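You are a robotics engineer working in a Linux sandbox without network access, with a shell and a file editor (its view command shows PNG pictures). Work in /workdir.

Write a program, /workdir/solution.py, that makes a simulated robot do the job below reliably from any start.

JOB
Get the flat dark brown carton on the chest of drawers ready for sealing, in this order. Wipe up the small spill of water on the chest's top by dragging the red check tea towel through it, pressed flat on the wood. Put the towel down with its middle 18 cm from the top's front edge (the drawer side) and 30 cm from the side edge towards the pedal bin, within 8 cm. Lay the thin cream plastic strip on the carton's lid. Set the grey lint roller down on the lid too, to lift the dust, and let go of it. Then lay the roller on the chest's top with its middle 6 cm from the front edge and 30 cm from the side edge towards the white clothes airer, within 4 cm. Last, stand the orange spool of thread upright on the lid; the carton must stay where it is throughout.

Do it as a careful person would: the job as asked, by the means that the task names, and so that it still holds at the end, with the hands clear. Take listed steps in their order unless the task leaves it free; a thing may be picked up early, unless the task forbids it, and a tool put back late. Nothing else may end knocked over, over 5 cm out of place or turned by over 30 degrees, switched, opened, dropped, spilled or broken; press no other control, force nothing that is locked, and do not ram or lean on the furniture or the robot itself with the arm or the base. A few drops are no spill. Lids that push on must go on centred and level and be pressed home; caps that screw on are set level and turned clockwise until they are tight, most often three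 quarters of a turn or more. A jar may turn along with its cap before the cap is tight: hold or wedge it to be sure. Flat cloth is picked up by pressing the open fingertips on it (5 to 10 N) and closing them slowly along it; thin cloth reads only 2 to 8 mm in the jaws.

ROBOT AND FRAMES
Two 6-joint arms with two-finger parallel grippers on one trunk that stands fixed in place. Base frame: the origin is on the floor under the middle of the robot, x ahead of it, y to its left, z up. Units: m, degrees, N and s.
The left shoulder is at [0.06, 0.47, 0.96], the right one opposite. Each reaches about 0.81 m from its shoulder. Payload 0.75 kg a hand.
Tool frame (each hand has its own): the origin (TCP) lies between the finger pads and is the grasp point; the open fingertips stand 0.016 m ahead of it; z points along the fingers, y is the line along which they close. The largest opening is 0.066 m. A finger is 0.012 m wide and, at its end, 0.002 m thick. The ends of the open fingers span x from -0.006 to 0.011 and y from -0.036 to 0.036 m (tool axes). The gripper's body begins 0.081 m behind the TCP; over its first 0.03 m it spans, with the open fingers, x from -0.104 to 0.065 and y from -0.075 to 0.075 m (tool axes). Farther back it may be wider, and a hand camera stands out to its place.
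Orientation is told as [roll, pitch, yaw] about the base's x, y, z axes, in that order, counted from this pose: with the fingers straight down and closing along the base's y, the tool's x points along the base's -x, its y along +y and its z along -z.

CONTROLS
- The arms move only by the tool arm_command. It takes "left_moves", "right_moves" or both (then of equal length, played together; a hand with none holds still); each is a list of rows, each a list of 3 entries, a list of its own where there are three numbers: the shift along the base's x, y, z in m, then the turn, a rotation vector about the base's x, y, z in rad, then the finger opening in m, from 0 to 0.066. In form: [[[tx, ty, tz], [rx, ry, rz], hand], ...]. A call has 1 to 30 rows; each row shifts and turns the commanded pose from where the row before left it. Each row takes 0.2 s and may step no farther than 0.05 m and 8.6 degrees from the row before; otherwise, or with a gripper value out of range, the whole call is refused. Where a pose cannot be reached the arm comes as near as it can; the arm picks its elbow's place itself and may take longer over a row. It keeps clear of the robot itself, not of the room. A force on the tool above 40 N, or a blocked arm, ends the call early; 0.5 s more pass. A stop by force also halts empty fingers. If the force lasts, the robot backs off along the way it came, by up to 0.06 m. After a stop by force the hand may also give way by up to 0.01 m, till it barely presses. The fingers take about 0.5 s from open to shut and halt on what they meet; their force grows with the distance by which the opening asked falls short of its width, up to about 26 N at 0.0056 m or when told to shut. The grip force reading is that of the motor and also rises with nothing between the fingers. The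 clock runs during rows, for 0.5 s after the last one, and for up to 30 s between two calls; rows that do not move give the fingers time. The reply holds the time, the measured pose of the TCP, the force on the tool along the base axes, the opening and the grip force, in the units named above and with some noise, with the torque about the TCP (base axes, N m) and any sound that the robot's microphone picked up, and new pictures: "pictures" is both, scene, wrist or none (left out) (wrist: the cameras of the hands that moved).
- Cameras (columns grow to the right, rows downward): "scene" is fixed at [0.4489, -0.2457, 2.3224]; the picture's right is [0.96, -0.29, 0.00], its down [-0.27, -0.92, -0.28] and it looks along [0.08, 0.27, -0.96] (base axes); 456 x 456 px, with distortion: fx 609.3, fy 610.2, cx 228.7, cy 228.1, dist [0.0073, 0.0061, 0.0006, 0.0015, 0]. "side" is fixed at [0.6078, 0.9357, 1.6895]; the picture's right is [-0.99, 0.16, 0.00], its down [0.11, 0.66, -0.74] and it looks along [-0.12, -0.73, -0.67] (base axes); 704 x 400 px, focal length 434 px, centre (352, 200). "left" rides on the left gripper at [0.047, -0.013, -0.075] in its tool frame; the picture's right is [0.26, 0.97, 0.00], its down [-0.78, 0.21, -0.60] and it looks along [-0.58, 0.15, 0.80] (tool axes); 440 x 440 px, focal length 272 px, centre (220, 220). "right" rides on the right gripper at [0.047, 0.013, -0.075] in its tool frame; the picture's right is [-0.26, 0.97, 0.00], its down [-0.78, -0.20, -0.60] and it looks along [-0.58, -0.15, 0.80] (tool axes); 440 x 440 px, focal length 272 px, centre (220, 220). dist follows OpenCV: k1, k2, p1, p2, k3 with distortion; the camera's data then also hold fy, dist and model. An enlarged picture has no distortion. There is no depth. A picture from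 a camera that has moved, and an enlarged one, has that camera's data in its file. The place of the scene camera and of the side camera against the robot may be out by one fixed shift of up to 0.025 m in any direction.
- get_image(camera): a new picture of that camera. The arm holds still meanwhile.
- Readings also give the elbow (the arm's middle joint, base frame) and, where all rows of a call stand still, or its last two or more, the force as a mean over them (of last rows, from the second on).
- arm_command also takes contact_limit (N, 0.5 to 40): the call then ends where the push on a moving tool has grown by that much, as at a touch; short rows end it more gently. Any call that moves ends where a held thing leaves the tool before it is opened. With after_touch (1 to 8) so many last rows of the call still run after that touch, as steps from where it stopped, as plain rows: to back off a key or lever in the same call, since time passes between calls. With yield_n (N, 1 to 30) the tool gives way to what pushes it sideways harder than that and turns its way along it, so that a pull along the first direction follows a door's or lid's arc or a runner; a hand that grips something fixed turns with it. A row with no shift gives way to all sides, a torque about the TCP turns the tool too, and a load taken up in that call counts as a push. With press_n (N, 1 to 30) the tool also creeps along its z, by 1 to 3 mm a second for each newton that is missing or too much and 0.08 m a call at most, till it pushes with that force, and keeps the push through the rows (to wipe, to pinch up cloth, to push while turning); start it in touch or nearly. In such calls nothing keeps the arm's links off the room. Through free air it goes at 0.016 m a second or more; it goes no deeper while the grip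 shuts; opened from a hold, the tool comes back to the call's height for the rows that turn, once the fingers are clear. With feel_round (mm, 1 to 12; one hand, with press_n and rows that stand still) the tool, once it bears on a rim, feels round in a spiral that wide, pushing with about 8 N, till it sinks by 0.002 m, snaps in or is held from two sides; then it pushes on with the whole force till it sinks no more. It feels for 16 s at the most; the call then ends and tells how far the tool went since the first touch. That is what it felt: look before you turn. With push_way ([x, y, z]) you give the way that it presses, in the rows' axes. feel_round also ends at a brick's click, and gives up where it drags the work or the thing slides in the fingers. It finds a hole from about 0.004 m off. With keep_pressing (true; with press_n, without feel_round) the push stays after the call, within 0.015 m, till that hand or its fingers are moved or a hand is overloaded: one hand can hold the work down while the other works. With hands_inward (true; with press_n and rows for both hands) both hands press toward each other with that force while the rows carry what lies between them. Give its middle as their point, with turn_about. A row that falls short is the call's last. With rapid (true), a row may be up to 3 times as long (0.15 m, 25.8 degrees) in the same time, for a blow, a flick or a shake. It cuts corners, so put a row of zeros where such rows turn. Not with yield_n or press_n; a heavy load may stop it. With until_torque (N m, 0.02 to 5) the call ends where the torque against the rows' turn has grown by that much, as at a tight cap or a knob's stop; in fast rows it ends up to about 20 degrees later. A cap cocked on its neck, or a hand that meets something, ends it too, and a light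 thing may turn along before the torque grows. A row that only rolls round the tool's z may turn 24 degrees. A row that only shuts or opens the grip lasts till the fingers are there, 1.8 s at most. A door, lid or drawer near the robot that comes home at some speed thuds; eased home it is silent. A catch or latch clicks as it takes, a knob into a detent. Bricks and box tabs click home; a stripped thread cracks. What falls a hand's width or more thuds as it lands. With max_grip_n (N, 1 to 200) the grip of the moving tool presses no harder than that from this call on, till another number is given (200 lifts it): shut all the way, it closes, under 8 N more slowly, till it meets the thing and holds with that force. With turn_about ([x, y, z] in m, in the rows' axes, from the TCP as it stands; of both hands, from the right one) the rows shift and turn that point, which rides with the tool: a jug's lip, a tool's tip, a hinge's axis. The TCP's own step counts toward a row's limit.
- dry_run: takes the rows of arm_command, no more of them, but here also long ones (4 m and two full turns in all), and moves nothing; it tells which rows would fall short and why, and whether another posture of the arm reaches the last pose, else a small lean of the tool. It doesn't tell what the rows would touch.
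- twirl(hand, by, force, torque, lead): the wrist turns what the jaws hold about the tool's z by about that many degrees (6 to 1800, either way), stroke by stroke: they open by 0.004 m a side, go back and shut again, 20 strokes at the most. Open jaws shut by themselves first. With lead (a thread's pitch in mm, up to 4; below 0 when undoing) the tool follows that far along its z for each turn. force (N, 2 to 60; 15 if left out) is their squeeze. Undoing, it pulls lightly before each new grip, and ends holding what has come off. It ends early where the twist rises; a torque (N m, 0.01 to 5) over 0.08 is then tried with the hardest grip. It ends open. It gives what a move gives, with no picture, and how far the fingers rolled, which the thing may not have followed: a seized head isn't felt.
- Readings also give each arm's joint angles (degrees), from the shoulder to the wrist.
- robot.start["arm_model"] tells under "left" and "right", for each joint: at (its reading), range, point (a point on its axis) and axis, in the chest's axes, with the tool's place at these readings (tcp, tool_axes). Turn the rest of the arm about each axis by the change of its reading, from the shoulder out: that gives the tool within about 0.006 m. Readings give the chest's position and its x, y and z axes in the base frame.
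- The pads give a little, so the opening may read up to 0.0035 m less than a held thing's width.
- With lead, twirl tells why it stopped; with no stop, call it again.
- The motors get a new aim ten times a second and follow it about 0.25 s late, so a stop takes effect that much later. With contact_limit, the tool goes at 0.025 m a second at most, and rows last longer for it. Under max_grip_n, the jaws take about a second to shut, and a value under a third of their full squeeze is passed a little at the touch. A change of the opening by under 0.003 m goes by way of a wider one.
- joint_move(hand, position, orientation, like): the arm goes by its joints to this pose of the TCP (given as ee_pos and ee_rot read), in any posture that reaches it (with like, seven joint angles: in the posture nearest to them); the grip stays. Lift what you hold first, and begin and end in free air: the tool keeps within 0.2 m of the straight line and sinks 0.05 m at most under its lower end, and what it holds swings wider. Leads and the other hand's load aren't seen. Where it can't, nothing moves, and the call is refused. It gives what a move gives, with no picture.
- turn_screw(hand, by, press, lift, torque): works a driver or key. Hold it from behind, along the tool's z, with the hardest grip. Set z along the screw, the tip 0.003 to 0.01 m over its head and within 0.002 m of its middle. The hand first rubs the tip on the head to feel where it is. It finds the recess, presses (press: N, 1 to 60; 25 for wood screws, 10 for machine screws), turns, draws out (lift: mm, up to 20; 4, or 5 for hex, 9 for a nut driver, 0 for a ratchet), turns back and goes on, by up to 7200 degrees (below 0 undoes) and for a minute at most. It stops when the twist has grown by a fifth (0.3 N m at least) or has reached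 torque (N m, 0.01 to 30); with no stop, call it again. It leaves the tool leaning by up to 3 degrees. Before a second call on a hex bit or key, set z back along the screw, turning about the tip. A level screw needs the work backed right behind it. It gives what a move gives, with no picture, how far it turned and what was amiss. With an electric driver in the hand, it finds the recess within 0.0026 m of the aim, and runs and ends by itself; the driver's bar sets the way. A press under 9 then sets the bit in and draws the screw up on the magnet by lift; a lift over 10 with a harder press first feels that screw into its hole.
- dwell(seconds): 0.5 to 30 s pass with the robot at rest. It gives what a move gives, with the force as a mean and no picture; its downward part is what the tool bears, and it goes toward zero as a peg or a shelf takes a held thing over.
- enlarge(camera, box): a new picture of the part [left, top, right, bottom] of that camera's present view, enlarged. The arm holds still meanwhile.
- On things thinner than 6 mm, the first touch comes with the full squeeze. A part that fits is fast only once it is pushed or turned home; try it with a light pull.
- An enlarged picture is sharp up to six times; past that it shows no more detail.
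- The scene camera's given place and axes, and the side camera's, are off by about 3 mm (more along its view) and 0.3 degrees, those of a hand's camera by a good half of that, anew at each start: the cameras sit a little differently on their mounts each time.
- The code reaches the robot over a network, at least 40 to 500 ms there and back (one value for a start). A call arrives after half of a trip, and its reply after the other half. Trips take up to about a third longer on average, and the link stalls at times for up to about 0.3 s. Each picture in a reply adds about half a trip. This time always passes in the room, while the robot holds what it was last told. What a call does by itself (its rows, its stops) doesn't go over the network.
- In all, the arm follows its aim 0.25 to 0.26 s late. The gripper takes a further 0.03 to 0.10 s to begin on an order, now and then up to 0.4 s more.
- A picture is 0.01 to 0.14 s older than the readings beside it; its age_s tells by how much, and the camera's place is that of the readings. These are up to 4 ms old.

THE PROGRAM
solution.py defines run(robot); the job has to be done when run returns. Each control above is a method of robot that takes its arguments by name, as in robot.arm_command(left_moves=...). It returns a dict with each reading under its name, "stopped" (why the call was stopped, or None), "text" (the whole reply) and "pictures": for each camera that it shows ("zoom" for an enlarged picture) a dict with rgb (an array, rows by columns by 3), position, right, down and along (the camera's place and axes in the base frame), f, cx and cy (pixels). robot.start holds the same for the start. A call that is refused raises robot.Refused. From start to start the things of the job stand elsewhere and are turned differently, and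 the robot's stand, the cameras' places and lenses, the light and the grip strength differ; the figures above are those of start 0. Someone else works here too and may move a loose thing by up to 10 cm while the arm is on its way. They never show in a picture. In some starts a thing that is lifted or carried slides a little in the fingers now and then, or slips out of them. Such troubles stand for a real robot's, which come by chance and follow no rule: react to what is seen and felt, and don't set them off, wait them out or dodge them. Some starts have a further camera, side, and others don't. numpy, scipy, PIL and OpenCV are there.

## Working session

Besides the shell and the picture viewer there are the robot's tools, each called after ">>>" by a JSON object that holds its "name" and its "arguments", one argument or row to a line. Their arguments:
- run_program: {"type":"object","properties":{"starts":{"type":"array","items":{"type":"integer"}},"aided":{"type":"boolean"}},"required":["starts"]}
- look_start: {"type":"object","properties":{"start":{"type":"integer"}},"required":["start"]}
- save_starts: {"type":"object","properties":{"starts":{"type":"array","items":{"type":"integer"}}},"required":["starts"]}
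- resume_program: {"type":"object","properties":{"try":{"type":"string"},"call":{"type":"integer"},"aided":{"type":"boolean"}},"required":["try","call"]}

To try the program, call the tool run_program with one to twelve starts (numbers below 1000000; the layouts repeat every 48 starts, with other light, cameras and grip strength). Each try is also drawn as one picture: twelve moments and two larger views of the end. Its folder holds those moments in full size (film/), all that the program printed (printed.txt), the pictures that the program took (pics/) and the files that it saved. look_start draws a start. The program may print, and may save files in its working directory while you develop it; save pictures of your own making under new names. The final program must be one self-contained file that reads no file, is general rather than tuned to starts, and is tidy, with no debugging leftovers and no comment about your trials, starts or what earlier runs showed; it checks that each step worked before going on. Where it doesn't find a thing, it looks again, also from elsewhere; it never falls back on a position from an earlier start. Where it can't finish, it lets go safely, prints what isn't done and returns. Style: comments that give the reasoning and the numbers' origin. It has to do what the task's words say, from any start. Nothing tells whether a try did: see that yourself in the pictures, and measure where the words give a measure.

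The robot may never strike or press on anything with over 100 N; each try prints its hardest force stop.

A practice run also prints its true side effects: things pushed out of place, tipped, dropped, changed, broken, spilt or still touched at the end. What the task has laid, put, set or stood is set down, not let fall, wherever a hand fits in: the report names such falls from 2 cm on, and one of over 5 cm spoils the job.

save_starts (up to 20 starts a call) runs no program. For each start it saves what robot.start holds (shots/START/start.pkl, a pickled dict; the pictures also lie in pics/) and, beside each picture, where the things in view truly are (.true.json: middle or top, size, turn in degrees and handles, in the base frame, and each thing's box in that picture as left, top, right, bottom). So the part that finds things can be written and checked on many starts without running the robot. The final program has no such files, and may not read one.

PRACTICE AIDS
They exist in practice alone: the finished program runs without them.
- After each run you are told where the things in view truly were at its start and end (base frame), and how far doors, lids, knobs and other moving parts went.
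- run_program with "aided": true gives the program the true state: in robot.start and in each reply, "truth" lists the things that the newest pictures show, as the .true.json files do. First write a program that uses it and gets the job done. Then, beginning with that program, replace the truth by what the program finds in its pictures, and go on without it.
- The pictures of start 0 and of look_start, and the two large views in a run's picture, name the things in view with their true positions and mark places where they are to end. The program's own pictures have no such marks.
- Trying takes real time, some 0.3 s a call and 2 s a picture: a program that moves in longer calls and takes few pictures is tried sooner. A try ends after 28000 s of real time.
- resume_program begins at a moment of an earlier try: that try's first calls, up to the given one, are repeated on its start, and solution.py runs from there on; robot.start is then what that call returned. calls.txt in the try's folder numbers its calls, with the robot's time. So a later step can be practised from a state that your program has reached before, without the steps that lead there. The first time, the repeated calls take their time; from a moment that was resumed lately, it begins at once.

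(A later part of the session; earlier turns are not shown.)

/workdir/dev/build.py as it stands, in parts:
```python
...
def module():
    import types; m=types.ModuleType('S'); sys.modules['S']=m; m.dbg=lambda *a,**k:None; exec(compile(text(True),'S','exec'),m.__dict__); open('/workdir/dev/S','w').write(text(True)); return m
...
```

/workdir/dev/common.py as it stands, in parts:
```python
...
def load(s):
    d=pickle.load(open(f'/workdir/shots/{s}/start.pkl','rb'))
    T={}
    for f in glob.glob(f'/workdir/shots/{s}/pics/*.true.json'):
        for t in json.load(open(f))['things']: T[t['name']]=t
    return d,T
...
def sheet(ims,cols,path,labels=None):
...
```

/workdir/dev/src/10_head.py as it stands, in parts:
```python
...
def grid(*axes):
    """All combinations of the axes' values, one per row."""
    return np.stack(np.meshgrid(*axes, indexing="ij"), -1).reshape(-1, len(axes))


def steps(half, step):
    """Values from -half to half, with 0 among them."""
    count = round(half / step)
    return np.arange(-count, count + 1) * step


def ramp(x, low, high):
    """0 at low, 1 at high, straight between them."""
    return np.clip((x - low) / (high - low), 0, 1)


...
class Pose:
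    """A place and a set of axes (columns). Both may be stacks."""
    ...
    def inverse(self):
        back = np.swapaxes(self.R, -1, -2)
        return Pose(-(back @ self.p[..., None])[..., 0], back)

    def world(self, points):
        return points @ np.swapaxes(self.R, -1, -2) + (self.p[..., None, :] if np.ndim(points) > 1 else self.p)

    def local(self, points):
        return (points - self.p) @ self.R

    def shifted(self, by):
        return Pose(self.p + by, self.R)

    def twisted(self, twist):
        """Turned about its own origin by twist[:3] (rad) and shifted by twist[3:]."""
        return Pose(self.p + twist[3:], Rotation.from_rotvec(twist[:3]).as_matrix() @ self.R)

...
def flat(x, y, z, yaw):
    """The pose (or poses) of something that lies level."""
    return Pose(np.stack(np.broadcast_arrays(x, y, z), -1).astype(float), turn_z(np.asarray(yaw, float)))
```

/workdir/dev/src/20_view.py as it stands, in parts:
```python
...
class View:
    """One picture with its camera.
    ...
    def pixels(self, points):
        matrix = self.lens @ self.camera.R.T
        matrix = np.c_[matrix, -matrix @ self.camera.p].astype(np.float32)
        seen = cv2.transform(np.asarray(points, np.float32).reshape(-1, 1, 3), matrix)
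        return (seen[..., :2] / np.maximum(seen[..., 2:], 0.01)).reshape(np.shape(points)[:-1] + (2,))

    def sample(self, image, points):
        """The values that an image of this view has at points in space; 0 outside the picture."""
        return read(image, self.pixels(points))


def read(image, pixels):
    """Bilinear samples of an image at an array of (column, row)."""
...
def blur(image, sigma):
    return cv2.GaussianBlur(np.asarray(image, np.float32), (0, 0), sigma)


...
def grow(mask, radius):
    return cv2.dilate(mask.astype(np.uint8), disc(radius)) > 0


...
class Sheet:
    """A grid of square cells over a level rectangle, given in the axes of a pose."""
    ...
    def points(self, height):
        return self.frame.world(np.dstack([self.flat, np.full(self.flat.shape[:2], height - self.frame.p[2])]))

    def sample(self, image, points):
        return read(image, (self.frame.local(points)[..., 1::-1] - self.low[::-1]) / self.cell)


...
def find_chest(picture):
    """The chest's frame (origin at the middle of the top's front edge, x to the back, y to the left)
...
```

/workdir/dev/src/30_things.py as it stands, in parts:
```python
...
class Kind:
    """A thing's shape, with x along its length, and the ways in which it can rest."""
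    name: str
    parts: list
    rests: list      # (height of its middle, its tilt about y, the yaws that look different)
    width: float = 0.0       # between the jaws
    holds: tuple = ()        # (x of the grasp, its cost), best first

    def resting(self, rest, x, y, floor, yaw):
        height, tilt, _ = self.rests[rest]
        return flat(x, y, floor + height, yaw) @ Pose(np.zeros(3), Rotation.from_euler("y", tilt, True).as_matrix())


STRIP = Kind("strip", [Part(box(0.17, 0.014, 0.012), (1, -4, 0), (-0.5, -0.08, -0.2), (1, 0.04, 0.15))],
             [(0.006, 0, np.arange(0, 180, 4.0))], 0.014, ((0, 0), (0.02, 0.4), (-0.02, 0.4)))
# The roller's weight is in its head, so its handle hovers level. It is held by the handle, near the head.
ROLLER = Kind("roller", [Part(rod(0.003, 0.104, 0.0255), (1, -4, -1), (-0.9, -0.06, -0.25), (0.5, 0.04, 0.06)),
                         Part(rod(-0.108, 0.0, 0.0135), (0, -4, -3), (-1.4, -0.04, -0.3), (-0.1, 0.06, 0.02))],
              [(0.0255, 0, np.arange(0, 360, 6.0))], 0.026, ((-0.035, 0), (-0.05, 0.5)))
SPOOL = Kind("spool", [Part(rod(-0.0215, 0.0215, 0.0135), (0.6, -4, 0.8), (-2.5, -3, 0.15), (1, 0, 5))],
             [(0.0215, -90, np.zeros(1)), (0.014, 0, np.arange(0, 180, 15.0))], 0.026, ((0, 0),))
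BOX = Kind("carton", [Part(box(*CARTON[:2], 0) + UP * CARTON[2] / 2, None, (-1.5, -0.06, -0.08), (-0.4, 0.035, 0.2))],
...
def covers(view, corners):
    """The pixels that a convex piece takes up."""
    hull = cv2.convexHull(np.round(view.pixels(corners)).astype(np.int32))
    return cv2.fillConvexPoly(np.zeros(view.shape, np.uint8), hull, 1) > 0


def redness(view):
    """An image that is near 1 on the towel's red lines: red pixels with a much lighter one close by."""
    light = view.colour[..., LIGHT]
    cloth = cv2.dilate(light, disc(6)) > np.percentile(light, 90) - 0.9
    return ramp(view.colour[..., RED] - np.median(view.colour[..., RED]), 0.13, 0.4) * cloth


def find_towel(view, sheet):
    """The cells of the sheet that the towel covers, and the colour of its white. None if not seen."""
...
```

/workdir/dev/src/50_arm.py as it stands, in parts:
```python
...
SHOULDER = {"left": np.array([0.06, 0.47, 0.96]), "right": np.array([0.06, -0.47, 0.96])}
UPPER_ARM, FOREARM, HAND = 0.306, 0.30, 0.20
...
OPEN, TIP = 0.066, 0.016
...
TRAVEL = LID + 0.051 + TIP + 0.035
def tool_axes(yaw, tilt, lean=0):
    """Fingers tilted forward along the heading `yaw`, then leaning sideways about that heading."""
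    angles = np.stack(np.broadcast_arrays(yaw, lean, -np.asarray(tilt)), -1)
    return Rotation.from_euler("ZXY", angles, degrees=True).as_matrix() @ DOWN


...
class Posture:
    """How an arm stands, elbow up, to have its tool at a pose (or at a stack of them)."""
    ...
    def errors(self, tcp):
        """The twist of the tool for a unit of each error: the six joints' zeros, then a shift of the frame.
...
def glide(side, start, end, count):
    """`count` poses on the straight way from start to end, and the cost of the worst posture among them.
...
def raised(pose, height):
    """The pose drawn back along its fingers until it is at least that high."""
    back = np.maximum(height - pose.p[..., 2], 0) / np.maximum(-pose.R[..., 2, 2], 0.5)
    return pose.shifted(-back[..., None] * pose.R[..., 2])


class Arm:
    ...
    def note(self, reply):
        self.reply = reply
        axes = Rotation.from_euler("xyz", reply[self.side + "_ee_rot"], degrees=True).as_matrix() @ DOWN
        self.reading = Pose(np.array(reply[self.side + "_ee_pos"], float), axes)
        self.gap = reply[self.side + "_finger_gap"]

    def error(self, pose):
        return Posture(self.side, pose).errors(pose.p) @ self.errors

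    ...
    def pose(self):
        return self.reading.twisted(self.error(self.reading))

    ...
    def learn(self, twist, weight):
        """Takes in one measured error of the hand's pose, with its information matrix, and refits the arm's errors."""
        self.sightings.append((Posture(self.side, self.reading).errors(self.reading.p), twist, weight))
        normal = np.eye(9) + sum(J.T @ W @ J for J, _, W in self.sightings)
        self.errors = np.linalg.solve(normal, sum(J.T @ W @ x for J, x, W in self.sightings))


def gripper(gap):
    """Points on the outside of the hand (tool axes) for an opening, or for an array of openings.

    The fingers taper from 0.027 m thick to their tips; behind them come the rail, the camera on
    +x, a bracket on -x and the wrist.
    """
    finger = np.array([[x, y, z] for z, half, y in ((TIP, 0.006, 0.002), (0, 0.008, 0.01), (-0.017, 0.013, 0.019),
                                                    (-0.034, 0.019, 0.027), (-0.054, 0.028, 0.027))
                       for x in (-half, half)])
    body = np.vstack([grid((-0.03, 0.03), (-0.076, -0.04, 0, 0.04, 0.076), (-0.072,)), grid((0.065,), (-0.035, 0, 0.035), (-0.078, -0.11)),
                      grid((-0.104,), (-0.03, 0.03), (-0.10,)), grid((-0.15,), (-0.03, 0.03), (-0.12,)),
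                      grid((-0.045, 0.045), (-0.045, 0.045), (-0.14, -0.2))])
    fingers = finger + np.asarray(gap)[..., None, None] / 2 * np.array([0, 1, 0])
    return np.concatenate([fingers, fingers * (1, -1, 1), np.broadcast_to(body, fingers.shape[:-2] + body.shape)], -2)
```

```bash
cd /workdir/dev; cat > src/55_calib.py <<'E'

# ------------------------------------------------------------------ where a hand truly is
def finger_mask(view, arm):
    """The pixels of a hand camera's picture that the hand's own fingers take up."""
    finger = gripper(arm.gap)[:10]
    finger = np.vstack([finger, finger * (1, 0, 1) + (0, arm.gap / 2, 0), grid((-0.03,), (arm.gap / 2, 0.07), (-0.08,))])
    return grow(covers(view, arm.pose.world(finger)) | covers(view, arm.pose.world(finger * (1, -1, 1))), 4)


def correlation(a, b, weight):
    """Weighted correlation along the last axis."""
    weight = weight / (weight.sum(-1, keepdims=True) + 1e-9)
    a, b = (x - np.sum(x * weight, -1, keepdims=True) for x in (a, b))
    return np.sum(a * b * weight, -1) / np.sqrt(np.sum(a * a * weight, -1) * np.sum(b * b * weight, -1) + 1e-9)


class Pattern:
    """The towel's red lines and its hem as the scene camera maps them: a target for the hand cameras."""

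    def __init__(self, view, sheet, towel):
        self.sheet, self.cells = sheet, sheet.points(TOP + 0.002)
        self.lines = view.sample(redness(view), self.cells) * towel
        self.towel, self.near = towel, grow(towel, 0.03 / sheet.cell)

    def sharpness(self, camera, focal):
        """A weight for each cell: the lines are 0.005 m wide, so they fade where a pixel covers more."""
        ray = self.cells - camera.p
        footprint = np.sum(ray * ray, -1) / np.abs(ray[..., 2]) / focal
        return self.near / (1 + (footprint / 0.004) ** 2)

    def rough(self, view, hand, free, red):
        """Twists of the hand that bring the picture near the map, the likeliest first."""
        cells, weight = self.cells[::5, ::5], self.sharpness(view.camera, view.focal)[::5, ::5]
        use = weight > 0
        wanted = [blur(image, 4)[::5, ::5][use] for image in (self.lines, self.towel)]
        light = view.colour[..., LIGHT] - np.percentile(view.colour[..., LIGHT], 95)
        images = np.dstack([blur(red, 6), blur(np.maximum(ramp(light, -1.1, -0.5), red), 3), free])
        twists = grid(*[np.radians(steps(7.5, 2.5))] * 3, steps(0.018, 0.018), steps(0.018, 0.018), [0])
        back = Rotation.from_rotvec(twists[:, :3]).as_matrix()
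        seen = view.sample(images, (cells[use] - hand.p - twists[:, None, 3:]) @ back + hand.p)
        score = sum(correlation(seen[..., k], wanted[k], seen[..., 2] * weight[use]) for k in (0, 1))
        return twists[np.argsort(-score)[:3]]

    def align(self, view, hand, free, red, twist):
        """Gauss-Newton from a rough twist: (twist, information matrix, correlation of picture and map)."""
        prior = np.diag(1 / np.array([0.1] * 3 + [0.03] * 2 + [0.015]) ** 2)
        for sigma in (0.012, 0.012, 0.008, 0.008, 0.005, 0.005, 0.003, 0.003, 0.003):
            true = hand.twisted(twist)
            camera = true @ hand.inverse() @ view.camera
            seen, valid = cv2.split(view.sample(np.dstack([red, free]), hand.world(true.local(self.cells))))
            sigma /= self.sheet.cell
            weight = self.sharpness(camera, view.focal) * valid * blur(valid, sigma) ** 4
            use = weight > 0.02
            if use.sum() < 500:
                return twist, None, 0.0
            seen, wanted = blur(seen * valid, sigma), blur(self.lines * valid, sigma)
            seen *= np.sum(weight * wanted) / (np.sum(weight * seen) + 1e-9)
            # A twist moves each ray; where the ray meets the top, it slides over the map's slope.
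            slope = np.dstack(np.gradient((seen + wanted) / 2, self.sheet.cell))[use] @ self.sheet.frame.R[:, :2].T
            ray = self.cells[use] - camera.p
            slope[:, 2] = -np.sum(slope * ray, 1) / ray[:, 2]
            J = np.hstack([np.cross(self.cells[use] - true.p, slope), slope])
            # Neighbouring cells err together (blur, waves in the cloth), so some 200 count as one.
            weighted = J.T * weight[use] / (200 * np.average((seen - wanted)[use] ** 2, weights=weight[use]))
            twist = twist + np.linalg.solve(weighted @ J + prior, weighted @ (seen - wanted)[use] - prior @ twist)
        return twist, weighted @ J, correlation(seen[use], wanted[use], weight[use])

    def sight(self, arm, blocks):
        """What the arm's newest picture says of its pose: (twist from the reading, information, match from 0 to 1)."""
        view, hand = arm.view(), arm.pose
        hidden = finger_mask(view, arm)
        for corners in blocks:
            if view.camera.local(corners)[:, 2].min() > 0.01:
                hidden |= covers(view, corners)
        free, red = np.float32(~hidden), redness(view)
        starts = [np.zeros(6)] if arm.sightings else self.rough(view, hand, free, red)
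        twist, weight, match = max((self.align(view, hand, free, red, start) for start in starts), key=lambda fit: fit[2])
        true = hand.twisted(twist)
        return np.r_[Rotation.from_matrix(true.R @ arm.reading.R.T).as_rotvec(), true.p - arm.reading.p], weight, match

E
cat > t_cal.py <<'E'
from common import *; import build,time,sys; S=build.module()
np.set_printoptions(precision=1,suppress=True,linewidth=200)
ims=[];L=[]
for s in [1,29,3,7]:
    log=pickle.load(open(f'../runs/005_start{s}/log.pkl','rb')); T={t['name']:t for t in log[0][1]['truth']}
    sc=[r for t,r in log if t=='scene'][0]['pictures']['scene']; ch,mv=S.find_chest(sc)
    z=S.View([r for t,r in log if t=='towel'][0]['pictures']['zoom'],mv); sh=S.Sheet(ch,(0,-0.4),(0.446,0.4),0.002)
    tw,white=S.find_towel(z,sh); pat=S.Pattern(z,sh,tw)
    O=np.array(T['chest of drawers top']['top'])-[0.223,0,0]; c=T['brown carton']
    blocks=[S.flat(*(np.array(c['centre'])+ch.p-O),c['yaw']).world(S.box(*S.CARTON))]
    for h in('left','right'):
        R=[r for t,r in log if t=='pose' and h in r['pictures']]; out=[]
        for r in R:
            a=S.Arm(type('R',(),{'start':r}),h); t=time.time()
            x,W,m=pat.sight(a,blocks); out.append((a,x,W,m,time.time()-t))
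        good=[o for o in out if o[3]>0.7]
        A=S.Arm(type('R',(),{'start':r}),h)
        fl=np.diag(np.r_[[np.radians(0.3)]*3,[0.0015]*3]**2)
        for a,x,W,m,_ in good: A.note(a.reply); A.learn(x,np.linalg.inv(np.linalg.inv(W+np.eye(6))+fl))
        print(s,h,'shift',(ch.p-O)[:2]*1000,'err',A.errors*[1,.6,.6,3,2,2.5,15,15,4])
        for a,x,W,m,dt in out:
            e=x-A.error(a.reading); sd=np.sqrt(np.diag(np.linalg.inv(W+np.eye(6)))) if W is not None else np.zeros(6)
            if m<0.8 or np.abs(e[3:]).max()>0.004: print(f'   m {m:.2f} res',np.degrees(e[:3]),e[3:]*1000,'sd',np.degrees(sd[:3]),sd[3:]*1000,round(dt,1))
        E=np.array([x-A.error(a.reading) for a,x,*_ in good]); print('   n',len(good),len(out),'rms',np.degrees(E[:,:3].std(0)).round(2).tolist(),E[:,3:].std(0)*1000,'median match',np.median([o[3] for o in out]).round(2))
        a=out[0][0]; a.errors=A.errors; v=a.view(); im=a.reply['pictures'][h]['rgb'].copy(); fm=S.finger_mask(v,a); im[fm]=im[fm]//2+np.array([0,0,90],np.uint8)
        q=np.round(v.pixels(pat.cells[pat.lines>0.7])).astype(int); q=q[(q>=0).all(1)&(q<440).all(1)]; im[q[:,1],q[:,0]]=(0,255,0); ims.append(im)
sheet(ims,4,'../v/t.png')
E
timeout 550 python t_cal.py
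```

```text
1 left shift [-9.  11.2] err [ -0.4   0.2  -0.1   1.9  -0.4  -1.4 -13.3   9.2   0.6]
   n 13 13 rms [0.19, 0.17, 0.07] [0.7 0.9 0.7] median match 0.95
1 right shift [-9.  11.2] err [  0.8   0.1   0.   -3.4   0.4   0.3 -12.1  17.   -0.3]
   m 0.78 res [-0.  0. -0.] [-0.  -1.3 -0.2] sd [0.3 0.4 0.5] [3.2 2.1 2.3] 2.7
   m 0.77 res [0.1 0.  0.2] [ 1.6 -0.2 -0.8] sd [0.4 0.3 0.5] [3.5 2.1 2.3] 2.5
   m 0.79 res [ 0.2 -0.  -0. ] [ 0.3  0.2 -0.2] sd [0.3 0.3 0.5] [2.8 1.9 2.1] 2.7
   m 0.70 res [0.1 0.2 0.4] [ 1.4 -0.7 -0.2] sd [0.5 0.5 0.8] [5.5 3.2 3.5] 2.7
   m 0.78 res [0.  0.1 0.2] [ 2.3 -0.1 -0.2] sd [0.4 0.3 0.5] [3.3 2.4 2.8] 1.9
   n 11 12 rms [0.11, 0.08, 0.14] [1.4 0.8 0.7] median match 0.81
29 left shift [-12.  -7.] err [ 1.4 -0.4 -0.2 -3.7  2.2 -2.6 -7.4 -3.5 -0. ]
   n 13 13 rms [0.27, 0.18, 0.31] [1.5 1.7 1.3] median match 0.98
29 right shift [-12.  -7.] err [  1.   -0.3   0.   -1.2  -1.1  -5.3 -12.7  -6.7  -1. ]
   m 0.78 res [-0.  -0.3 -0.2] [ 3.6 -0.3 -1.3] sd [0.5 0.4 0.6] [3.8 2.1 3.2] 3.1
   m 0.71 res [0.6 0.2 0.8] [ 6.8  3.2 -3.3] sd [0.7 0.6 0.8] [6.3 3.3 4.9] 2.7
   m 0.77 res [0.2 0.1 0.4] [ 2.1 -0.9  0.2] sd [0.5 0.6 0.9] [4.5 2.5 2.9] 2.0
   n 13 13 rms [0.33, 0.24, 0.4] [2.4 1.7 1.2] median match 0.85
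3 left shift [  1.  -17.5] err [ -1.3   0.2   0.1   4.3  -1.4  -0.3   1.5 -20.6  -1.6]
   m 0.79 res [-0.2  0.1 -0.2] [ 2.   2.2 -0.5] sd [0.4 0.4 0.6] [4.1 3.9 3.4] 2.9
   n 13 13 rms [0.14, 0.07, 0.11] [1.1 0.9 0.8] median match 0.9
3 right shift [  1.  -17.5] err [ -0.5  -0.4   0.4   1.2   1.5   2.4   7.7 -15.7  -2.7]
   m 0.99 res [1.4 0.3 1.3] [ 5.6 -3.4 -4.1] sd [0.5 0.4 0.4] [1.8 0.9 1.8] 2.6
   n 13 13 rms [0.47, 0.13, 0.37] [1.8 1.7 1.2] median match 0.96
7 left shift [ 19. -10.] err [ 1.6 -0.6  0.1 -4.1 -1.2  1.3 15.8 -9.6 -2.9]
   m 0.94 res [ 0.7 -0.2  0.1] [-0.4  0.6 -4.2] sd [0.4 0.4 0.2] [1.7 1.8 2.4] 2.7
   n 13 13 rms [0.31, 0.25, 0.37] [1.2 1.5 1.4] median match 0.94
7 right shift [ 19. -10.] err [ 0.3 -0.   0.1 -1.2 -1.2 -2.  13.6 -3.9 -1.3]
   m 0.78 res [ 0.   0.4 -0.1] [-2.  -3.6  1. ] sd [0.3 0.3 0.5] [2.4 1.8 2. ] 2.6
   m 0.78 res [ 0.4 -0.1 -0. ] [ 3.  -0.5 -1. ] sd [0.4 0.4 0.6] [3.5 2.5 3. ] 2.8
   m 0.78 res [-0.  -0.1  0.4] [-2.4  3.1 -1. ] sd [0.3 0.3 0.4] [2.1 1.7 1.8] 3.1
   m 0.73 res [0.3 0.1 0.4] [ 1.1  1.  -0.9] sd [0.3 0.3 0.5] [2.5 1.9 1.9] 3.0
   m 0.76 res [-0.2 -0.4  0.5] [ 3.6 -0.3 -2.4] sd [0.4 0.4 0.5] [3.3 2.2 2.6] 3.0
   m 0.80 res [ 0.1  0.2 -0.3] [-1.3 -0.1  0.2] sd [0.4 0.3 0.4] [2.7 2.2 2.6] 2.8
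   m 0.76 res [-0.2 -0.3  0.3] [ 1.8  1.1 -1.4] sd [0.4 0.4 0.5] [3.3 2.3 2.6] 3.3
   m 0.68 res [0.2 0.  0.2] [3.8 1.1 0.1] sd [0.5 0.5 0.7] [4.6 2.6 3.1] 2.8
   m 0.75 res [-0.1  0.  -0.4] [-0.8 -1.5  0.6] sd [0.4 0.4 0.5] [2.7 2.4 2.2] 2.8
   m 0.77 res [-0.2 -0.3  0.5] [1.9 1.2 2.1] sd [0.5 0.5 0.5] [3.1 2.9 3.1] 2.8
   m 0.74 res [-0.   0.1 -0.6] [0.3 0.4 0.2] sd [0.4 0.4 0.5] [2.9 2.5 2.2] 2.7
   m 0.67 res [0.1 0.2 0. ] [1.  0.3 1.6] sd [0.5 0.6 0.8] [4.1 3.2 2.4] 2.7
   m 0.80 res [ 0.3  0.2 -0.2] [-0.1  0.  -1.3] sd [0.4 0.4 0.5] [3.2 2.1 2.7] 2.6
   n 11 13 rms [0.2, 0.24, 0.38] [1.9 1.6 1.2] median match 0.76
```

View /workdir/v/t.png

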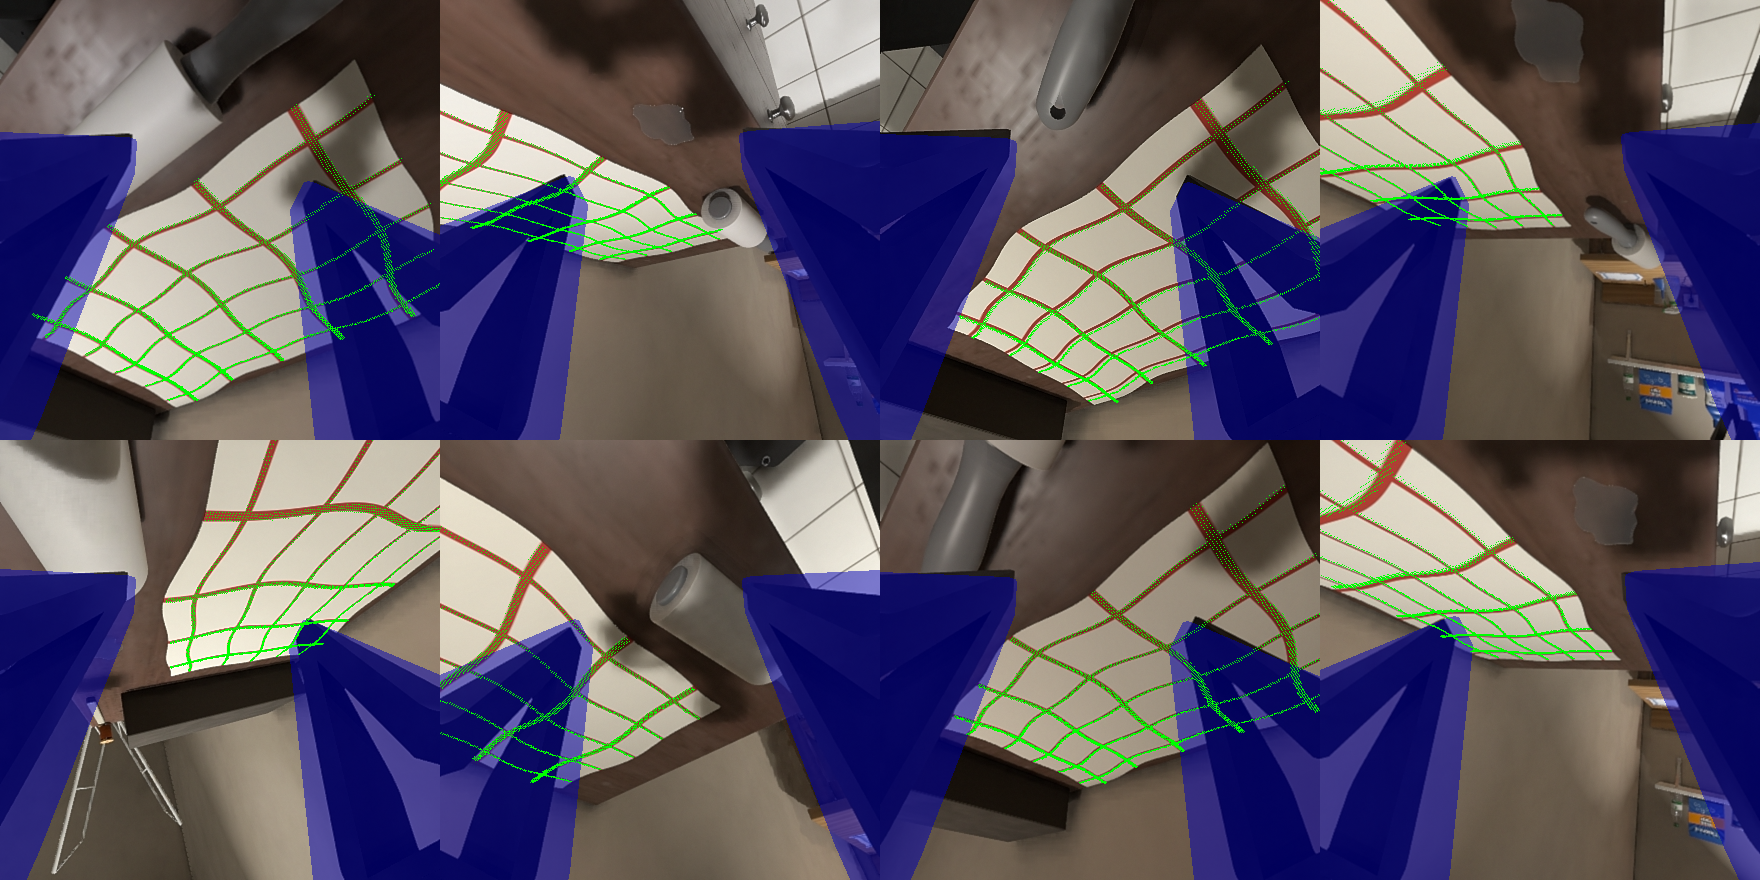

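```bash
cd /workdir/dev; python - <<'E'
p='src/50_arm.py'; t=open(p).read()
a=t.index("def gripper(gap):")
t=t[:a]+'''# The outside of the hand in tool axes. A finger (y from its inner face) tapers from 0.027 m thick
# to its tip; behind the fingers come the rail, the camera on +x, a bracket on -x and the wrist.
FINGER = np.array([[side * np.interp(z, (-0.054, -0.02, TIP), (0.028, 0.013, 0.006)), np.interp(z, (-0.034, TIP), (0.027, 0.002)), z]
                   for z in np.arange(TIP, -0.06, -0.01) for side in (-1, 1)])
BODY = np.vstack([grid((-0.03, 0.03), steps(0.076, 0.038), (-0.072,)), grid((0.065,), (-0.035, 0, 0.035), (-0.078, -0.11)),
                  grid((-0.104,), (-0.03, 0.03), (-0.10,)), grid((-0.15,), (-0.03, 0.03), (-0.12,)),
                  grid((-0.045, 0.045), (-0.045, 0.045), (-0.14, -0.2))])


def fingers(gap):
    """Points on the outside of both fingers for an opening, or for an array of openings."""
    one = FINGER + np.asarray(gap)[..., None, None] / 2 * np.array([0, 1, 0])
    return np.concatenate([one, one * (1, -1, 1)], -2)

'''
open(p,'w').write(t)
p='src/55_calib.py'; t=open(p).read()
t=t.replace("finger = gripper(arm.gap)[:10]","finger = FINGER + (0, arm.gap / 2, 0)").replace("(1, -1, 1))), 4)","(1, -1, 1))), 9)")
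open(p,'w').write(t)
p='src/30_things.py'; t=open(p).read()
a=t.index("    width: float = 0.0"); b=t.index("    def resting")
t=t[:a]+'''    width: float = 0.0       # between the jaws
    feet: tuple = (0,)       # x of the places that need support
    holds: tuple = (0,)      # x of the places to hold it by, the best first
    lean: float = 0          # how far the hand may lean about its length

'''+t[b:]
t=t.replace("0.014, ((0, 0), (0.02, 0.4), (-0.02, 0.4)))","0.014, (-0.085, 0.085), (0, 0.02, -0.02, 0.04, -0.04, 0.06, -0.06), 12)")
t=t.replace("0.026, ((-0.035, 0), (-0.05, 0.5)))","0.026, (0, 0.104), (-0.035, -0.05), 24)")
t=t.replace("0.026, ((0, 0),))","0.026, holds=(0.004,))")
open(p,'w').write(t)
E
cat > src/60_plan.py <<'E'

# ------------------------------------------------------------------ planning
HOVER = 0.09             # the last look is taken from here: the open fingers are then still above the lid
CARRY = LID + 0.04       # a carried thing's underside clears the strip on the lid by more than the arm's sag
IMPOSSIBLE = 500         # costs from here on mean that something cannot be done


def box_distance(points, pose, size):
    """From each point to a box; negative inside it."""
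    out = np.abs(pose.local(points)) - np.asarray(size) / 2
    return np.linalg.norm(np.maximum(out, 0), axis=-1) + np.minimum(out.max(-1), 0)


def cramp(distance, roomy=0.02):
    """The cost of coming this near to something. The hands are placed to about 0.003 m."""
    return 8 * ramp(distance, roomy, 0.003) ** 2 + 1000 * (distance < 0.003)


def boxes_of(kind, pose):
    """A box round each part of a thing."""
    ends = [(part.corners.min(0), part.corners.max(0)) for part in kind.parts]
    return [(pose.shifted(pose.R @ (low + high) / 2), high - low) for low, high in ends]


def skin(kind):
    """Points along the long edges of a thing's boxes."""
    ends = [(part.corners.min(0), part.corners.max(0)) for part in kind.parts]
    return np.vstack([grid(np.linspace(low[0], high[0], 7), (low[1], high[1]), (low[2], high[2])) for low, high in ends])


class Room:
    """What is known of the chest and the things on it."""

    def __init__(self, chest):
        self.chest = chest
        self.sheet = Sheet(chest, (0, -CHEST[1] / 2), (CHEST[0], CHEST[1] / 2), 0.002)
        self.top = chest.shifted(chest.R[:, 0] * CHEST[0] / 2)
        self.carton = self.towel = None
        self.things = {}

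    def at(self, place, height=TOP):
        """A point given by its distance from the front edge and to the left of the middle."""
        return self.chest.world(np.r_[place, height - TOP])

    def on_lid(self, pose):
        return pose.p[..., 2] > LID

    def margin(self, kind, poses, lid):
        """How far inside the lid's edges, or the top's, the thing's feet are."""
        frame, size = (self.carton, CARTON[:2]) if lid else (self.top, CHEST)
        feet = frame.local(poses.world(np.outer(kind.feet, (1, 0, 0))))
        return (size / 2 - np.abs(feet[..., :2])).min((-1, -2))

    def obstacles(self, but, lid):
        """Boxes for all that stands up from the top (or from the lid), apart from one thing."""
        wall = self.top.shifted(self.top.R[:, 0] * (CHEST[0] / 2 + 0.5)), (1, 3, 3)
        airer = self.top.shifted(-self.top.R[:, 1] * (CHEST[1] / 2 + 0.65)), (CHEST[0], 1, 3)   # it stands over 0.15 m off
        things = [b for kind, pose in self.things.items() if kind is not but for b in boxes_of(kind, pose)]
        return [wall, airer] + things + ([] if lid else [(self.carton, CARTON)])

    def distance(self, points, but, lid):
        return np.min([box_distance(points, *b).min(-1) for b in self.obstacles(but, lid)], 0)

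    def hand_cost(self, hands, gap, but, lid):
        """For the room that the hand has at these poses. The fingers may come down to the surface, the rest may not."""
        body = hands.world(BODY)
        below = [(self.carton, CARTON), (self.top.shifted(-UP / 2), np.r_[CHEST, 1])]
        room = np.min([box_distance(body, *b).min(-1) for b in below + self.obstacles(but, lid)], 0)
        return np.maximum(cramp(room - 0.004), cramp(self.distance(hands.world(fingers(gap)), but, lid)))

    def spots(self, kind, frame, along, across, yaws, lid):
        """Poses in which the thing could rest at a grid of places, and the cost of each."""
        x, y, yaw = grid(along, across, yaws).T
        x, y, _ = frame.world(np.c_[x, y, 0 * x]).T
        poses = kind.resting(0, x, y, LID if lid else TOP, yaw + frame.yaw)
        margin = self.margin(kind, poses, lid)
        cost = 6 * ramp(margin, 0.06, 0.02) ** 2 + 1000 * (margin < 0.02)
        return poses, cost + cramp(self.distance(poses.world(skin(kind)), kind, lid), 0.04 if lid else 0.025)

    def lid_spots(self, kind):
        poses, cost = self.spots(kind, self.carton, steps(0.15, 0.015), steps(0.075, 0.015), np.arange(0, 360, 15), True)
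        return poses, cost + 6 * np.linalg.norm((poses.p - self.carton.p)[:, :2], axis=1)

    def goal_spots(self):
        """For the roller: near the goal, with its head on bare wood. Half of the tolerance is left for errors."""
        poses, cost = self.spots(ROLLER, self.chest, *(g + steps(0.02, 0.005) for g in ROLLER_GOAL), np.arange(0, 360, 10), False)
        off = np.linalg.norm((poses.p - self.at(ROLLER_GOAL))[:, :2], axis=1)
        bare = ndimage.distance_transform_edt(~self.towel) * self.sheet.cell
        bare = self.sheet.sample(bare, poses.world(np.outer(np.linspace(*ROLLER.feet, 5), (1, 0, 0)))).min(1)
        return poses, cost + 4 * (off / 0.02) ** 2 + 1000 * (off > 0.021) + 8 * ramp(bare, 0.025, 0.005)

    def relay_spots(self, kind, side):
        """Places on the top where the hand on that side can fetch the thing, away from the roller's goal."""
        poses, cost = self.spots(kind, self.chest, np.arange(0.04, 0.2, 0.015), steps(0.36, 0.02), np.arange(0, 360, 15), False)
        hold = poses.world(np.array([kind.holds[0], 0, 0]))
        far = np.linalg.norm((hold - SHOULDER[side])[:, :2], axis=1)
        at_goal = np.linalg.norm((poses.p - self.at(ROLLER_GOAL))[:, :2], axis=1) < ROLLER_WITHIN + 0.03
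        return poses, cost + 60 * np.maximum(far - 0.5, 0) + 1000 * at_goal


@dataclass
class Plan:
    side: str
    grip: Pose        # of the hand in the thing's axes
    gap: float
    target: Pose
    cost: float


def lifted(hands, things, kind):
    """The hands raised straight up until the things that they hold are at the height for carrying."""
    return hands.shifted((CARRY - things.world(skin(kind))[..., 2].min(-1))[..., None] * UP)


def grasps(room, kind):
    """Poses for the hand that close across the thing, with an opening and a cost for each."""
    thing = room.things[kind]
    lid, upright = room.on_lid(thing), thing.R[2, 0] > 0.7
    if upright:
        yaws, tilts, leans = np.arange(0, 360, 15), steps(50, 10), [0]
    else:
        yaws, tilts, leans = thing.yaw + np.array([0, 180]), steps(55, 5), steps(kind.lean, max(kind.lean / 3, 1))
    gaps = np.minimum(kind.width + np.array([0.04, 0.028, 0.02, 0.014]), OPEN)
    yaw, tilt, lean, hold, gap = grid(yaws, tilts, leans, kind.holds, gaps).T
    hands = Pose(thing.world(np.outer(hold, (1, 0, 0))), tool_axes(yaw, tilt, lean))
    # On a low thing the fingertips reach the surface before the thing is level with the grasp point.
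    lowest = hands.world(fingers(gap))[..., 2].min(-1)
    hands = raised(hands, hands.p[:, 2] + (LID if lid else TOP) + 0.001 - lowest)
    cost = ((tilt / 35) ** 2 + 2 * (lean / max(kind.lean, 1)) ** 2 + ((hold - kind.holds[0]) / 0.04) ** 2
            + 2.5 * ((gaps[0] - gap) / 0.026) ** 2)
    ways = [0 * UP, 0.025 * UP, -0.025 * hands.R[..., 2], -0.05 * hands.R[..., 2]]
    cost = cost + np.max([room.hand_cost(hands.shifted(way), gap, kind, lid) for way in ways], 0)
    best = np.arange(0, len(cost), len(gaps)) + cost.reshape(-1, len(gaps)).argmin(1)
    best = best[cost[best] < IMPOSSIBLE]
    return hands[best], gap[best], cost[best]


def posture_cost(side, hands, things, kind):
    """For the worst posture among those of going down to a thing, of holding it there and of lifting it."""
    stations = hands, hands.shifted(-HOVER * hands.R[..., 2]), raised(hands, TRAVEL), lifted(hands, things, kind)
    return np.max([Posture(side, station).cost() for station in stations], 0)


def plan_move(room, kind, spots, sides=("left", "right")):
    """The cheapest way for one hand to take the thing to one of the spots; None if there is none."""
    thing = room.things[kind]
    targets, target_cost = (x[spots[1] < IMPOSSIBLE] for x in spots)
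    hands, gaps, grasp_cost = grasps(room, kind)
    plans = []
    for side in sides if len(target_cost) and len(gaps) else ():
        pick_cost = grasp_cost + posture_cost(side, hands, thing, kind)
        able = np.argsort(pick_cost)[:min(500, np.sum(pick_cost < IMPOSSIBLE))]
        if not len(able):
            continue
        grips = thing.inverse() @ hands[able]
        # All pairs of grasp and spot are first ranked by the reach alone, which is quick.
        wrists = targets.world(grips.p - HAND * grips.R[..., 2]) + 0.04 * UP
        reach = np.linalg.norm(wrists - SHOULDER[side], axis=-1)
        steep = 1000 * (targets.R[:, 2] @ grips.R[..., 2].T > -0.5)
        rough = target_cost[:, None] + pick_cost[able] + 8 * ramp(reach, 0.5, 0.596) ** 3 + 1000 * (reach > 0.596) + steep
        t, g = np.unravel_index(np.argsort(rough, axis=None)[:4000], rough.shape)
        places = targets[t] @ grips[g]
        cost = (target_cost[t] + pick_cost[able[g]] + posture_cost(side, places, targets[t], kind)
                + room.hand_cost(places, gaps[able[g]], kind, room.on_lid(targets[0])))
        for k in np.argsort(cost)[:30]:
            way = glide(side, lifted(hands[able[g[k]]], thing, kind), lifted(places[k], targets[t[k]], kind), 16)[1]
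            plans.append(Plan(side, grips[g[k]], gaps[able[g[k]]], targets[t[k]], cost[k] + way * 0.6))
    return min((plan for plan in plans if plan.cost < IMPOSSIBLE), key=lambda plan: plan.cost, default=None)

E
cat > t_plan.py <<'E'
from common import *; import build,time,sys; S=build.module()
def room_of(T):
    O=np.array(T['chest of drawers top']['top'])-[0.223,0,0]; r=S.Room(S.flat(*O,0))
    P=lambda n:S.flat(*T[n]['centre'],T[n]['yaw'])
    r.carton=P('brown carton'); r.things={S.STRIP:P('plastic strip'),S.ROLLER:P('lint roller'),S.SPOOL:S.SPOOL.resting(0,*T['thread spool']['centre'][:2],0.95,0)}
    f=r.sheet.flat; r.towel=(f[...,0]>0.085)&(f[...,0]<0.385)&(f[...,1]>-0.12)&(f[...,1]<0.33)
    return r
def say(r,k,p):
    if p is None: return f'{k.name}: NONE'
    h=r.things[k]@p.grip; g=p.target@p.grip; z=h.R[:,2]; t=r.chest.local(p.target.p)
    return f"{k.name[:3]} {p.side[0]} c{p.cost:4.1f} g{p.gap*1000:.0f} x{p.grip.p[0]*1000:3.0f} t{np.degrees(np.arccos(-z[2])):2.0f} l{abs(np.degrees(np.arcsin(h.R[2,1]))):2.0f} r{S.Posture(p.side,h).reach:.2f}/{S.Posture(p.side,g).reach:.2f} >({t[0]:.2f},{t[1]:.2f},{p.target.yaw:.0f})"
if __name__=='__main__':
  for s in (range(36) if len(sys.argv)<2 else map(int,sys.argv[1:])):
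    d,T=load(s); t=time.time(); r=room_of(T); o=[]
    pr=S.plan_move(r,S.ROLLER,r.lid_spots(S.ROLLER))
    sp,c=r.lid_spots(S.STRIP)
    if pr: c=c+S.cramp(np.min([S.box_distance(sp.world(S.skin(S.STRIP)),*b).min(-1) for b in S.boxes_of(S.ROLLER,pr.target)],0),0.04)
    p=S.plan_move(r,S.STRIP,(sp,c)); o.append(say(r,S.STRIP,p)); r.things[S.STRIP]=p.target
    p=S.plan_move(r,S.ROLLER,r.lid_spots(S.ROLLER)); o.append(say(r,S.ROLLER,p))
    if p is None or p.cost>25:
        p=S.plan_move(r,S.ROLLER,r.relay_spots(S.ROLLER,'right'),['left']); o.append('RELAY '+say(r,S.ROLLER,p)); r.things[S.ROLLER]=p.target
        p=S.plan_move(r,S.ROLLER,r.lid_spots(S.ROLLER)); o.append(say(r,S.ROLLER,p))
    r.things[S.ROLLER]=p.target
    p=S.plan_move(r,S.ROLLER,r.goal_spots()); o.append(say(r,S.ROLLER,p)); r.things[S.ROLLER]=p.target
    p=S.plan_move(r,S.SPOOL,r.lid_spots(S.SPOOL)); o.append(say(r,S.SPOOL,p))
    print(s,' | '.join(o),f'{time.time()-t:.0f}s',flush=True)
E
timeout 550 python t_plan.py 0 1 3 6 7 9 10 11 12 13 17 25 29 32
```

```text
0 str l c17.9 g54 x 74 t50 l 4 r0.45/0.56 >(0.23,-0.26,135) | rol l c 8.6 g66 x-50 t36 l 8 r0.38/0.53 >(0.11,-0.21,-60) | rol l c11.4 g66 x-50 t40 l 0 r0.52/0.42 >(0.06,-0.10,-10) | spo r c 3.2 g66 x  4 t40 l 0 r0.37/0.50 >(0.13,-0.29,30) 9s
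1 str r c 7.5 g42 x-71 t40 l 4 r0.33/0.52 >(0.30,-0.26,30) | rol l c11.8 g66 x-50 t50 l 8 r0.39/0.54 >(0.11,-0.20,-60) | rol l c14.5 g66 x-50 t55 l 0 r0.53/0.47 >(0.06,-0.10,-10) | spo r c 2.7 g66 x  4 t20 l 0 r0.43/0.51 >(0.13,-0.30,-45) 9s
3 str r c10.6 g28 x  3 t16 l12 r0.30/0.48 >(0.19,-0.20,-180) | rol r c 4.3 g66 x-35 t43 l16 r0.50/0.48 >(0.27,-0.29,-180) | rol r c10.2 g66 x-35 t26 l 8 r0.54/0.38 >(0.04,-0.10,80) | spo r c 0.6 g66 x  4 t20 l 0 r0.32/0.48 >(0.22,-0.28,0) 10s
6 str r c15.8 g34 x-54 t46 l12 r0.45/0.54 >(0.19,-0.26,30) | roller: NONE | RELAY rol l c18.6 g66 x-51 t28 l24 r0.47/0.48 >(0.06,-0.02,15) | rol l c21.8 g66 x-54 t58 l24 r0.43/0.54 >(0.10,-0.18,-15) | rol l c17.7 g66 x-54 t58 l24 r0.54/0.49 >(0.06,-0.10,10) | spo r c 9.5 g66 x  4 t50 l 0 r0.40/0.53 >(0.11,-0.23,30) 12s
7 str r c 9.7 g42 x 48 t28 l12 r0.42/0.53 >(0.19,-0.26,-150) | roller: NONE | RELAY rol l c13.8 g66 x-35 t47 l16 r0.37/0.50 >(0.05,0.00,90) | rol r c10.5 g66 x-39 t42 l24 r0.52/0.53 >(0.27,-0.30,45) | rol r c12.0 g66 x-51 t43 l16 r0.52/0.46 >(0.06,-0.10,30) | spo r c 3.7 g66 x  4 t40 l 0 r0.36/0.50 >(0.13,-0.21,30) 13s
9 str r c18.6 g28 x 32 t45 l 4 r0.39/0.54 >(0.25,-0.29,-150) | rol l c 8.2 g66 x-50 t38 l16 r0.39/0.51 >(0.11,-0.20,-60) | rol l c11.2 g66 x-50 t40 l 0 r0.51/0.42 >(0.06,-0.10,-10) | spo r c18.4 g66 x  4 t20 l 0 r0.54/0.55 >(0.11,-0.30,-45) 9s
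10 str l c12.4 g54 x 73 t45 l 4 r0.40/0.54 >(0.27,-0.24,150) | rol l c 3.8 g66 x-50 t30 l 0 r0.42/0.52 >(0.13,-0.24,-30) | rol l c10.0 g66 x-50 t31 l 8 r0.51/0.37 >(0.06,-0.10,0) | spo l c 6.7 g66 x  4 t50 l 0 r0.51/0.51 >(0.13,-0.24,-45) 9sTraceback (most recent call last):
  File "/workdir/dev/t_plan.py", line 23, in <module>
    r.things[S.ROLLER]=p.target
                       ^^^^^^^^
AttributeError: 'NoneType' object has no attribute 'target'
```

```bash
cd /workdir/dev; python - <<'E'
p='src/60_plan.py'; t=open(p).read()
t=t.replace("IMPOSSIBLE = 500 ","IMPOSSIBLE = 300 ")
a=t.index("    def goal_spots"); b=t.index("@dataclass\nclass Plan")
t=t[:a]+'''    def goal_spots(self, bare=True):
        """For the roller: near the goal, with its head on bare wood. Half of the tolerance is left for errors."""
        poses, cost = self.spots(ROLLER, self.chest, *(g + steps(0.02, 0.005) for g in ROLLER_GOAL), np.arange(0, 360, 10), False)
        off = np.linalg.norm((poses.p - self.at(ROLLER_GOAL))[:, :2], axis=1)
        bare = ndimage.distance_transform_edt(~self.towel) * self.sheet.cell
        bare = self.sheet.sample(bare, poses.world(np.outer(np.linspace(*ROLLER.feet, 5), (1, 0, 0)))).min(1)
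        return poses, cost + 3 * (off / 0.02) ** 2 + 1000 * (off > 0.021) + 25 * ramp(bare, 0.025, 0) ** 2

    def relay_spots(self, kind):
        """Places on the top where a thing can wait for a new grasp. The roller's goal is not among them."""
        poses, cost = self.spots(kind, self.chest, np.arange(0.05, 0.2, 0.02), steps(0.36, 0.02), np.arange(0, 360, 15), False)
        return poses, cost + 1000 * (np.linalg.norm((poses.p - self.at(ROLLER_GOAL))[:, :2], axis=1) < ROLLER_WITHIN + 0.03)


'''.replace("self, bare=True","self")+t[b:]
t=t.replace('''    stations = hands, hands.shifted(-HOVER * hands.R[..., 2]), raised(hands, TRAVEL), lifted(hands, things, kind)
    return np.max([Posture(side, station).cost() for station in stations], 0)
''','''    stations = (hands, 1), (lifted(hands, things, kind), 0.8), (raised(hands, TRAVEL), 0.4)
    return np.max([Posture(side, station).cost() * weight for station, weight in stations], 0)


def with_sequel(kind, spots, later):
    """The spots, each with the added cost of taking the thing on from there to the best of the later ones.

    This is a rough look ahead: it weighs the arms' postures, not the room round the hand.
    """
    yaw, tilt, lean = grid((0, 180), steps(48, 16), (-kind.lean, 0, kind.lean)).T
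    grips = Pose(np.tile([kind.holds[0], 0, 0], (len(yaw), 1)), tool_axes(yaw, tilt, lean))
    grips = kind.resting(0, 0, 0, -kind.rests[0][0], 0).inverse() @ grips
    (here, cost), (there, later_cost) = ((x[s[1] < IMPOSSIBLE] for x in s) for s in (spots, later))
    onward = []
    for side in SHOULDER:
        start, end = (posture_cost(side, at[:, None] @ grips, at[:, None], kind) for at in (here, there))
        onward.append(np.min(start + (tilt / 35) ** 2 + np.min(end + later_cost[:, None], 0, initial=1000), 1))
    return here, cost + np.minimum(np.min(onward, 0), 60)
''')
t=t.replace('''def plan_move(room, kind, spots, sides=("left", "right")):''','''def plan_move(room, kind, spots):''').replace("for side in sides if","for side in SHOULDER if")
open(p,'w').write(t)
p='src/30_things.py'; t=open(p).read()
t=t.replace("(-0.085, 0.085)","(-0.07, 0.07)")
open(p,'w').write(t)
E
cat > t_plan.py <<'E'
from common import *; import build,time,sys; S=build.module()
def room_of(T):
    O=np.array(T['chest of drawers top']['top'])-[0.223,0,0]; r=S.Room(S.flat(*O,0))
    P=lambda n:S.flat(*T[n]['centre'],T[n]['yaw'])
    r.carton=P('brown carton'); r.things={S.STRIP:P('plastic strip'),S.ROLLER:P('lint roller'),S.SPOOL:S.SPOOL.resting(0,*T['thread spool']['centre'][:2],0.95,0)}
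    f=r.sheet.flat; r.towel=(f[...,0]>0.085)&(f[...,0]<0.385)&(f[...,1]>-0.07)&(f[...,1]<0.35)
    return r
def say(r,k,p):
    if p is None: return f'{k.name}: NONE'
    h=r.things[k]@p.grip; g=p.target@p.grip; z=h.R[:,2]; t=r.chest.local(p.target.p)
    return f"{k.name[:3]} {p.side[0]} c{p.cost:2.0f} g{p.gap*1000:.0f} x{p.grip.p[0]*1000:.0f} t{np.degrees(np.arccos(-z[2])):.0f} l{abs(np.degrees(np.arcsin(h.R[2,1]))):.0f} r{S.Posture(p.side,h).reach*100:.0f}/{S.Posture(p.side,g).reach*100:.0f} >{t[0]*100:.0f},{t[1]*100:.0f},{p.target.yaw:.0f}"
def do(r,k,sp,o):
    p=S.plan_move(r,k,sp)
    if p is None or p.cost-sp[1].min()>22:
        q=S.plan_move(r,k,S.with_sequel(k,r.relay_spots(k),sp))
        if q and (p is None or q.cost+6<p.cost):
            o.append('RELAY '+say(r,k,q)); r.things[k]=q.target; p=S.plan_move(r,k,sp)
    o.append(say(r,k,p)); r.things[k]=p.target
if __name__=='__main__':
  for s in (range(36) if len(sys.argv)<2 else map(int,sys.argv[1:])):
    d,T=load(s); t=time.time(); r=room_of(T); o=[]
    rs=S.with_sequel(S.ROLLER,r.lid_spots(S.ROLLER),r.goal_spots())
    pr=S.plan_move(r,S.ROLLER,rs)
    sp,c=r.lid_spots(S.STRIP)
    if pr: c=c+S.cramp(np.min([S.box_distance(sp.world(S.skin(S.STRIP)),*b).min(-1) for b in S.boxes_of(S.ROLLER,pr.target)],0),0.04)
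    do(r,S.STRIP,(sp,c),o)
    do(r,S.ROLLER,S.with_sequel(S.ROLLER,r.lid_spots(S.ROLLER),r.goal_spots()),o)
    do(r,S.ROLLER,r.goal_spots(),o); do(r,S.SPOOL,r.lid_spots(S.SPOOL),o)
    print(s,' | '.join(o),f'{time.time()-t:.0f}s',flush=True)
E
(timeout 550 python t_plan.py 0 1 2 3 6 7 9 10 11 12 > ../v/a.txt 2>&1 &  timeout 550 python t_plan.py 13 17 18 19 25 26 27 29 31 32 > ../v/b.txt 2>&1; wait); cat ../v/a.txt ../v/b.txt
```

```text
Traceback (most recent call last):
  File "/workdir/dev/t_plan.py", line 22, in <module>
    rs=S.with_sequel(S.ROLLER,r.lid_spots(S.ROLLER),r.goal_spots())
  File "S", line 809, in with_sequel
    (here, cost), (there, later_cost) = ((x[s[1] < IMPOSSIBLE] for x in s) for s in (spots, later))
    ^^^^^^^^^^^^
  File "S", line 809, in <genexpr>
    (here, cost), (there, later_cost) = ((x[s[1] < IMPOSSIBLE] for x in s) for s in (spots, later))
                                          ~^^^^^^^^^^^^^^^^^^^
  File "S", line 69, in __getitem__
    return Pose(self.p[index], self.R[index])
                ~~~~~~^^^^^^^
IndexError: boolean index did not match indexed array along axis 0; size of axis is 5544 but size of corresponding boolean axis is 2916
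Traceback (most recent call last):
  File "/workdir/dev/t_plan.py", line 22, in <module>
    rs=S.with_sequel(S.ROLLER,r.lid_spots(S.ROLLER),r.goal_spots())
  File "S", line 809, in with_sequel
    (here, cost), (there, later_cost) = ((x[s[1] < IMPOSSIBLE] for x in s) for s in (spots, later))
    ^^^^^^^^^^^^
  File "S", line 809, in <genexpr>
    (here, cost), (there, later_cost) = ((x[s[1] < IMPOSSIBLE] for x in s) for s in (spots, later))
                                          ~^^^^^^^^^^^^^^^^^^^
  File "S", line 69, in __getitem__
    return Pose(self.p[index], self.R[index])
                ~~~~~~^^^^^^^
IndexError: boolean index did not match indexed array along axis 0; size of axis is 5544 but size of corresponding boolean axis is 2916
```

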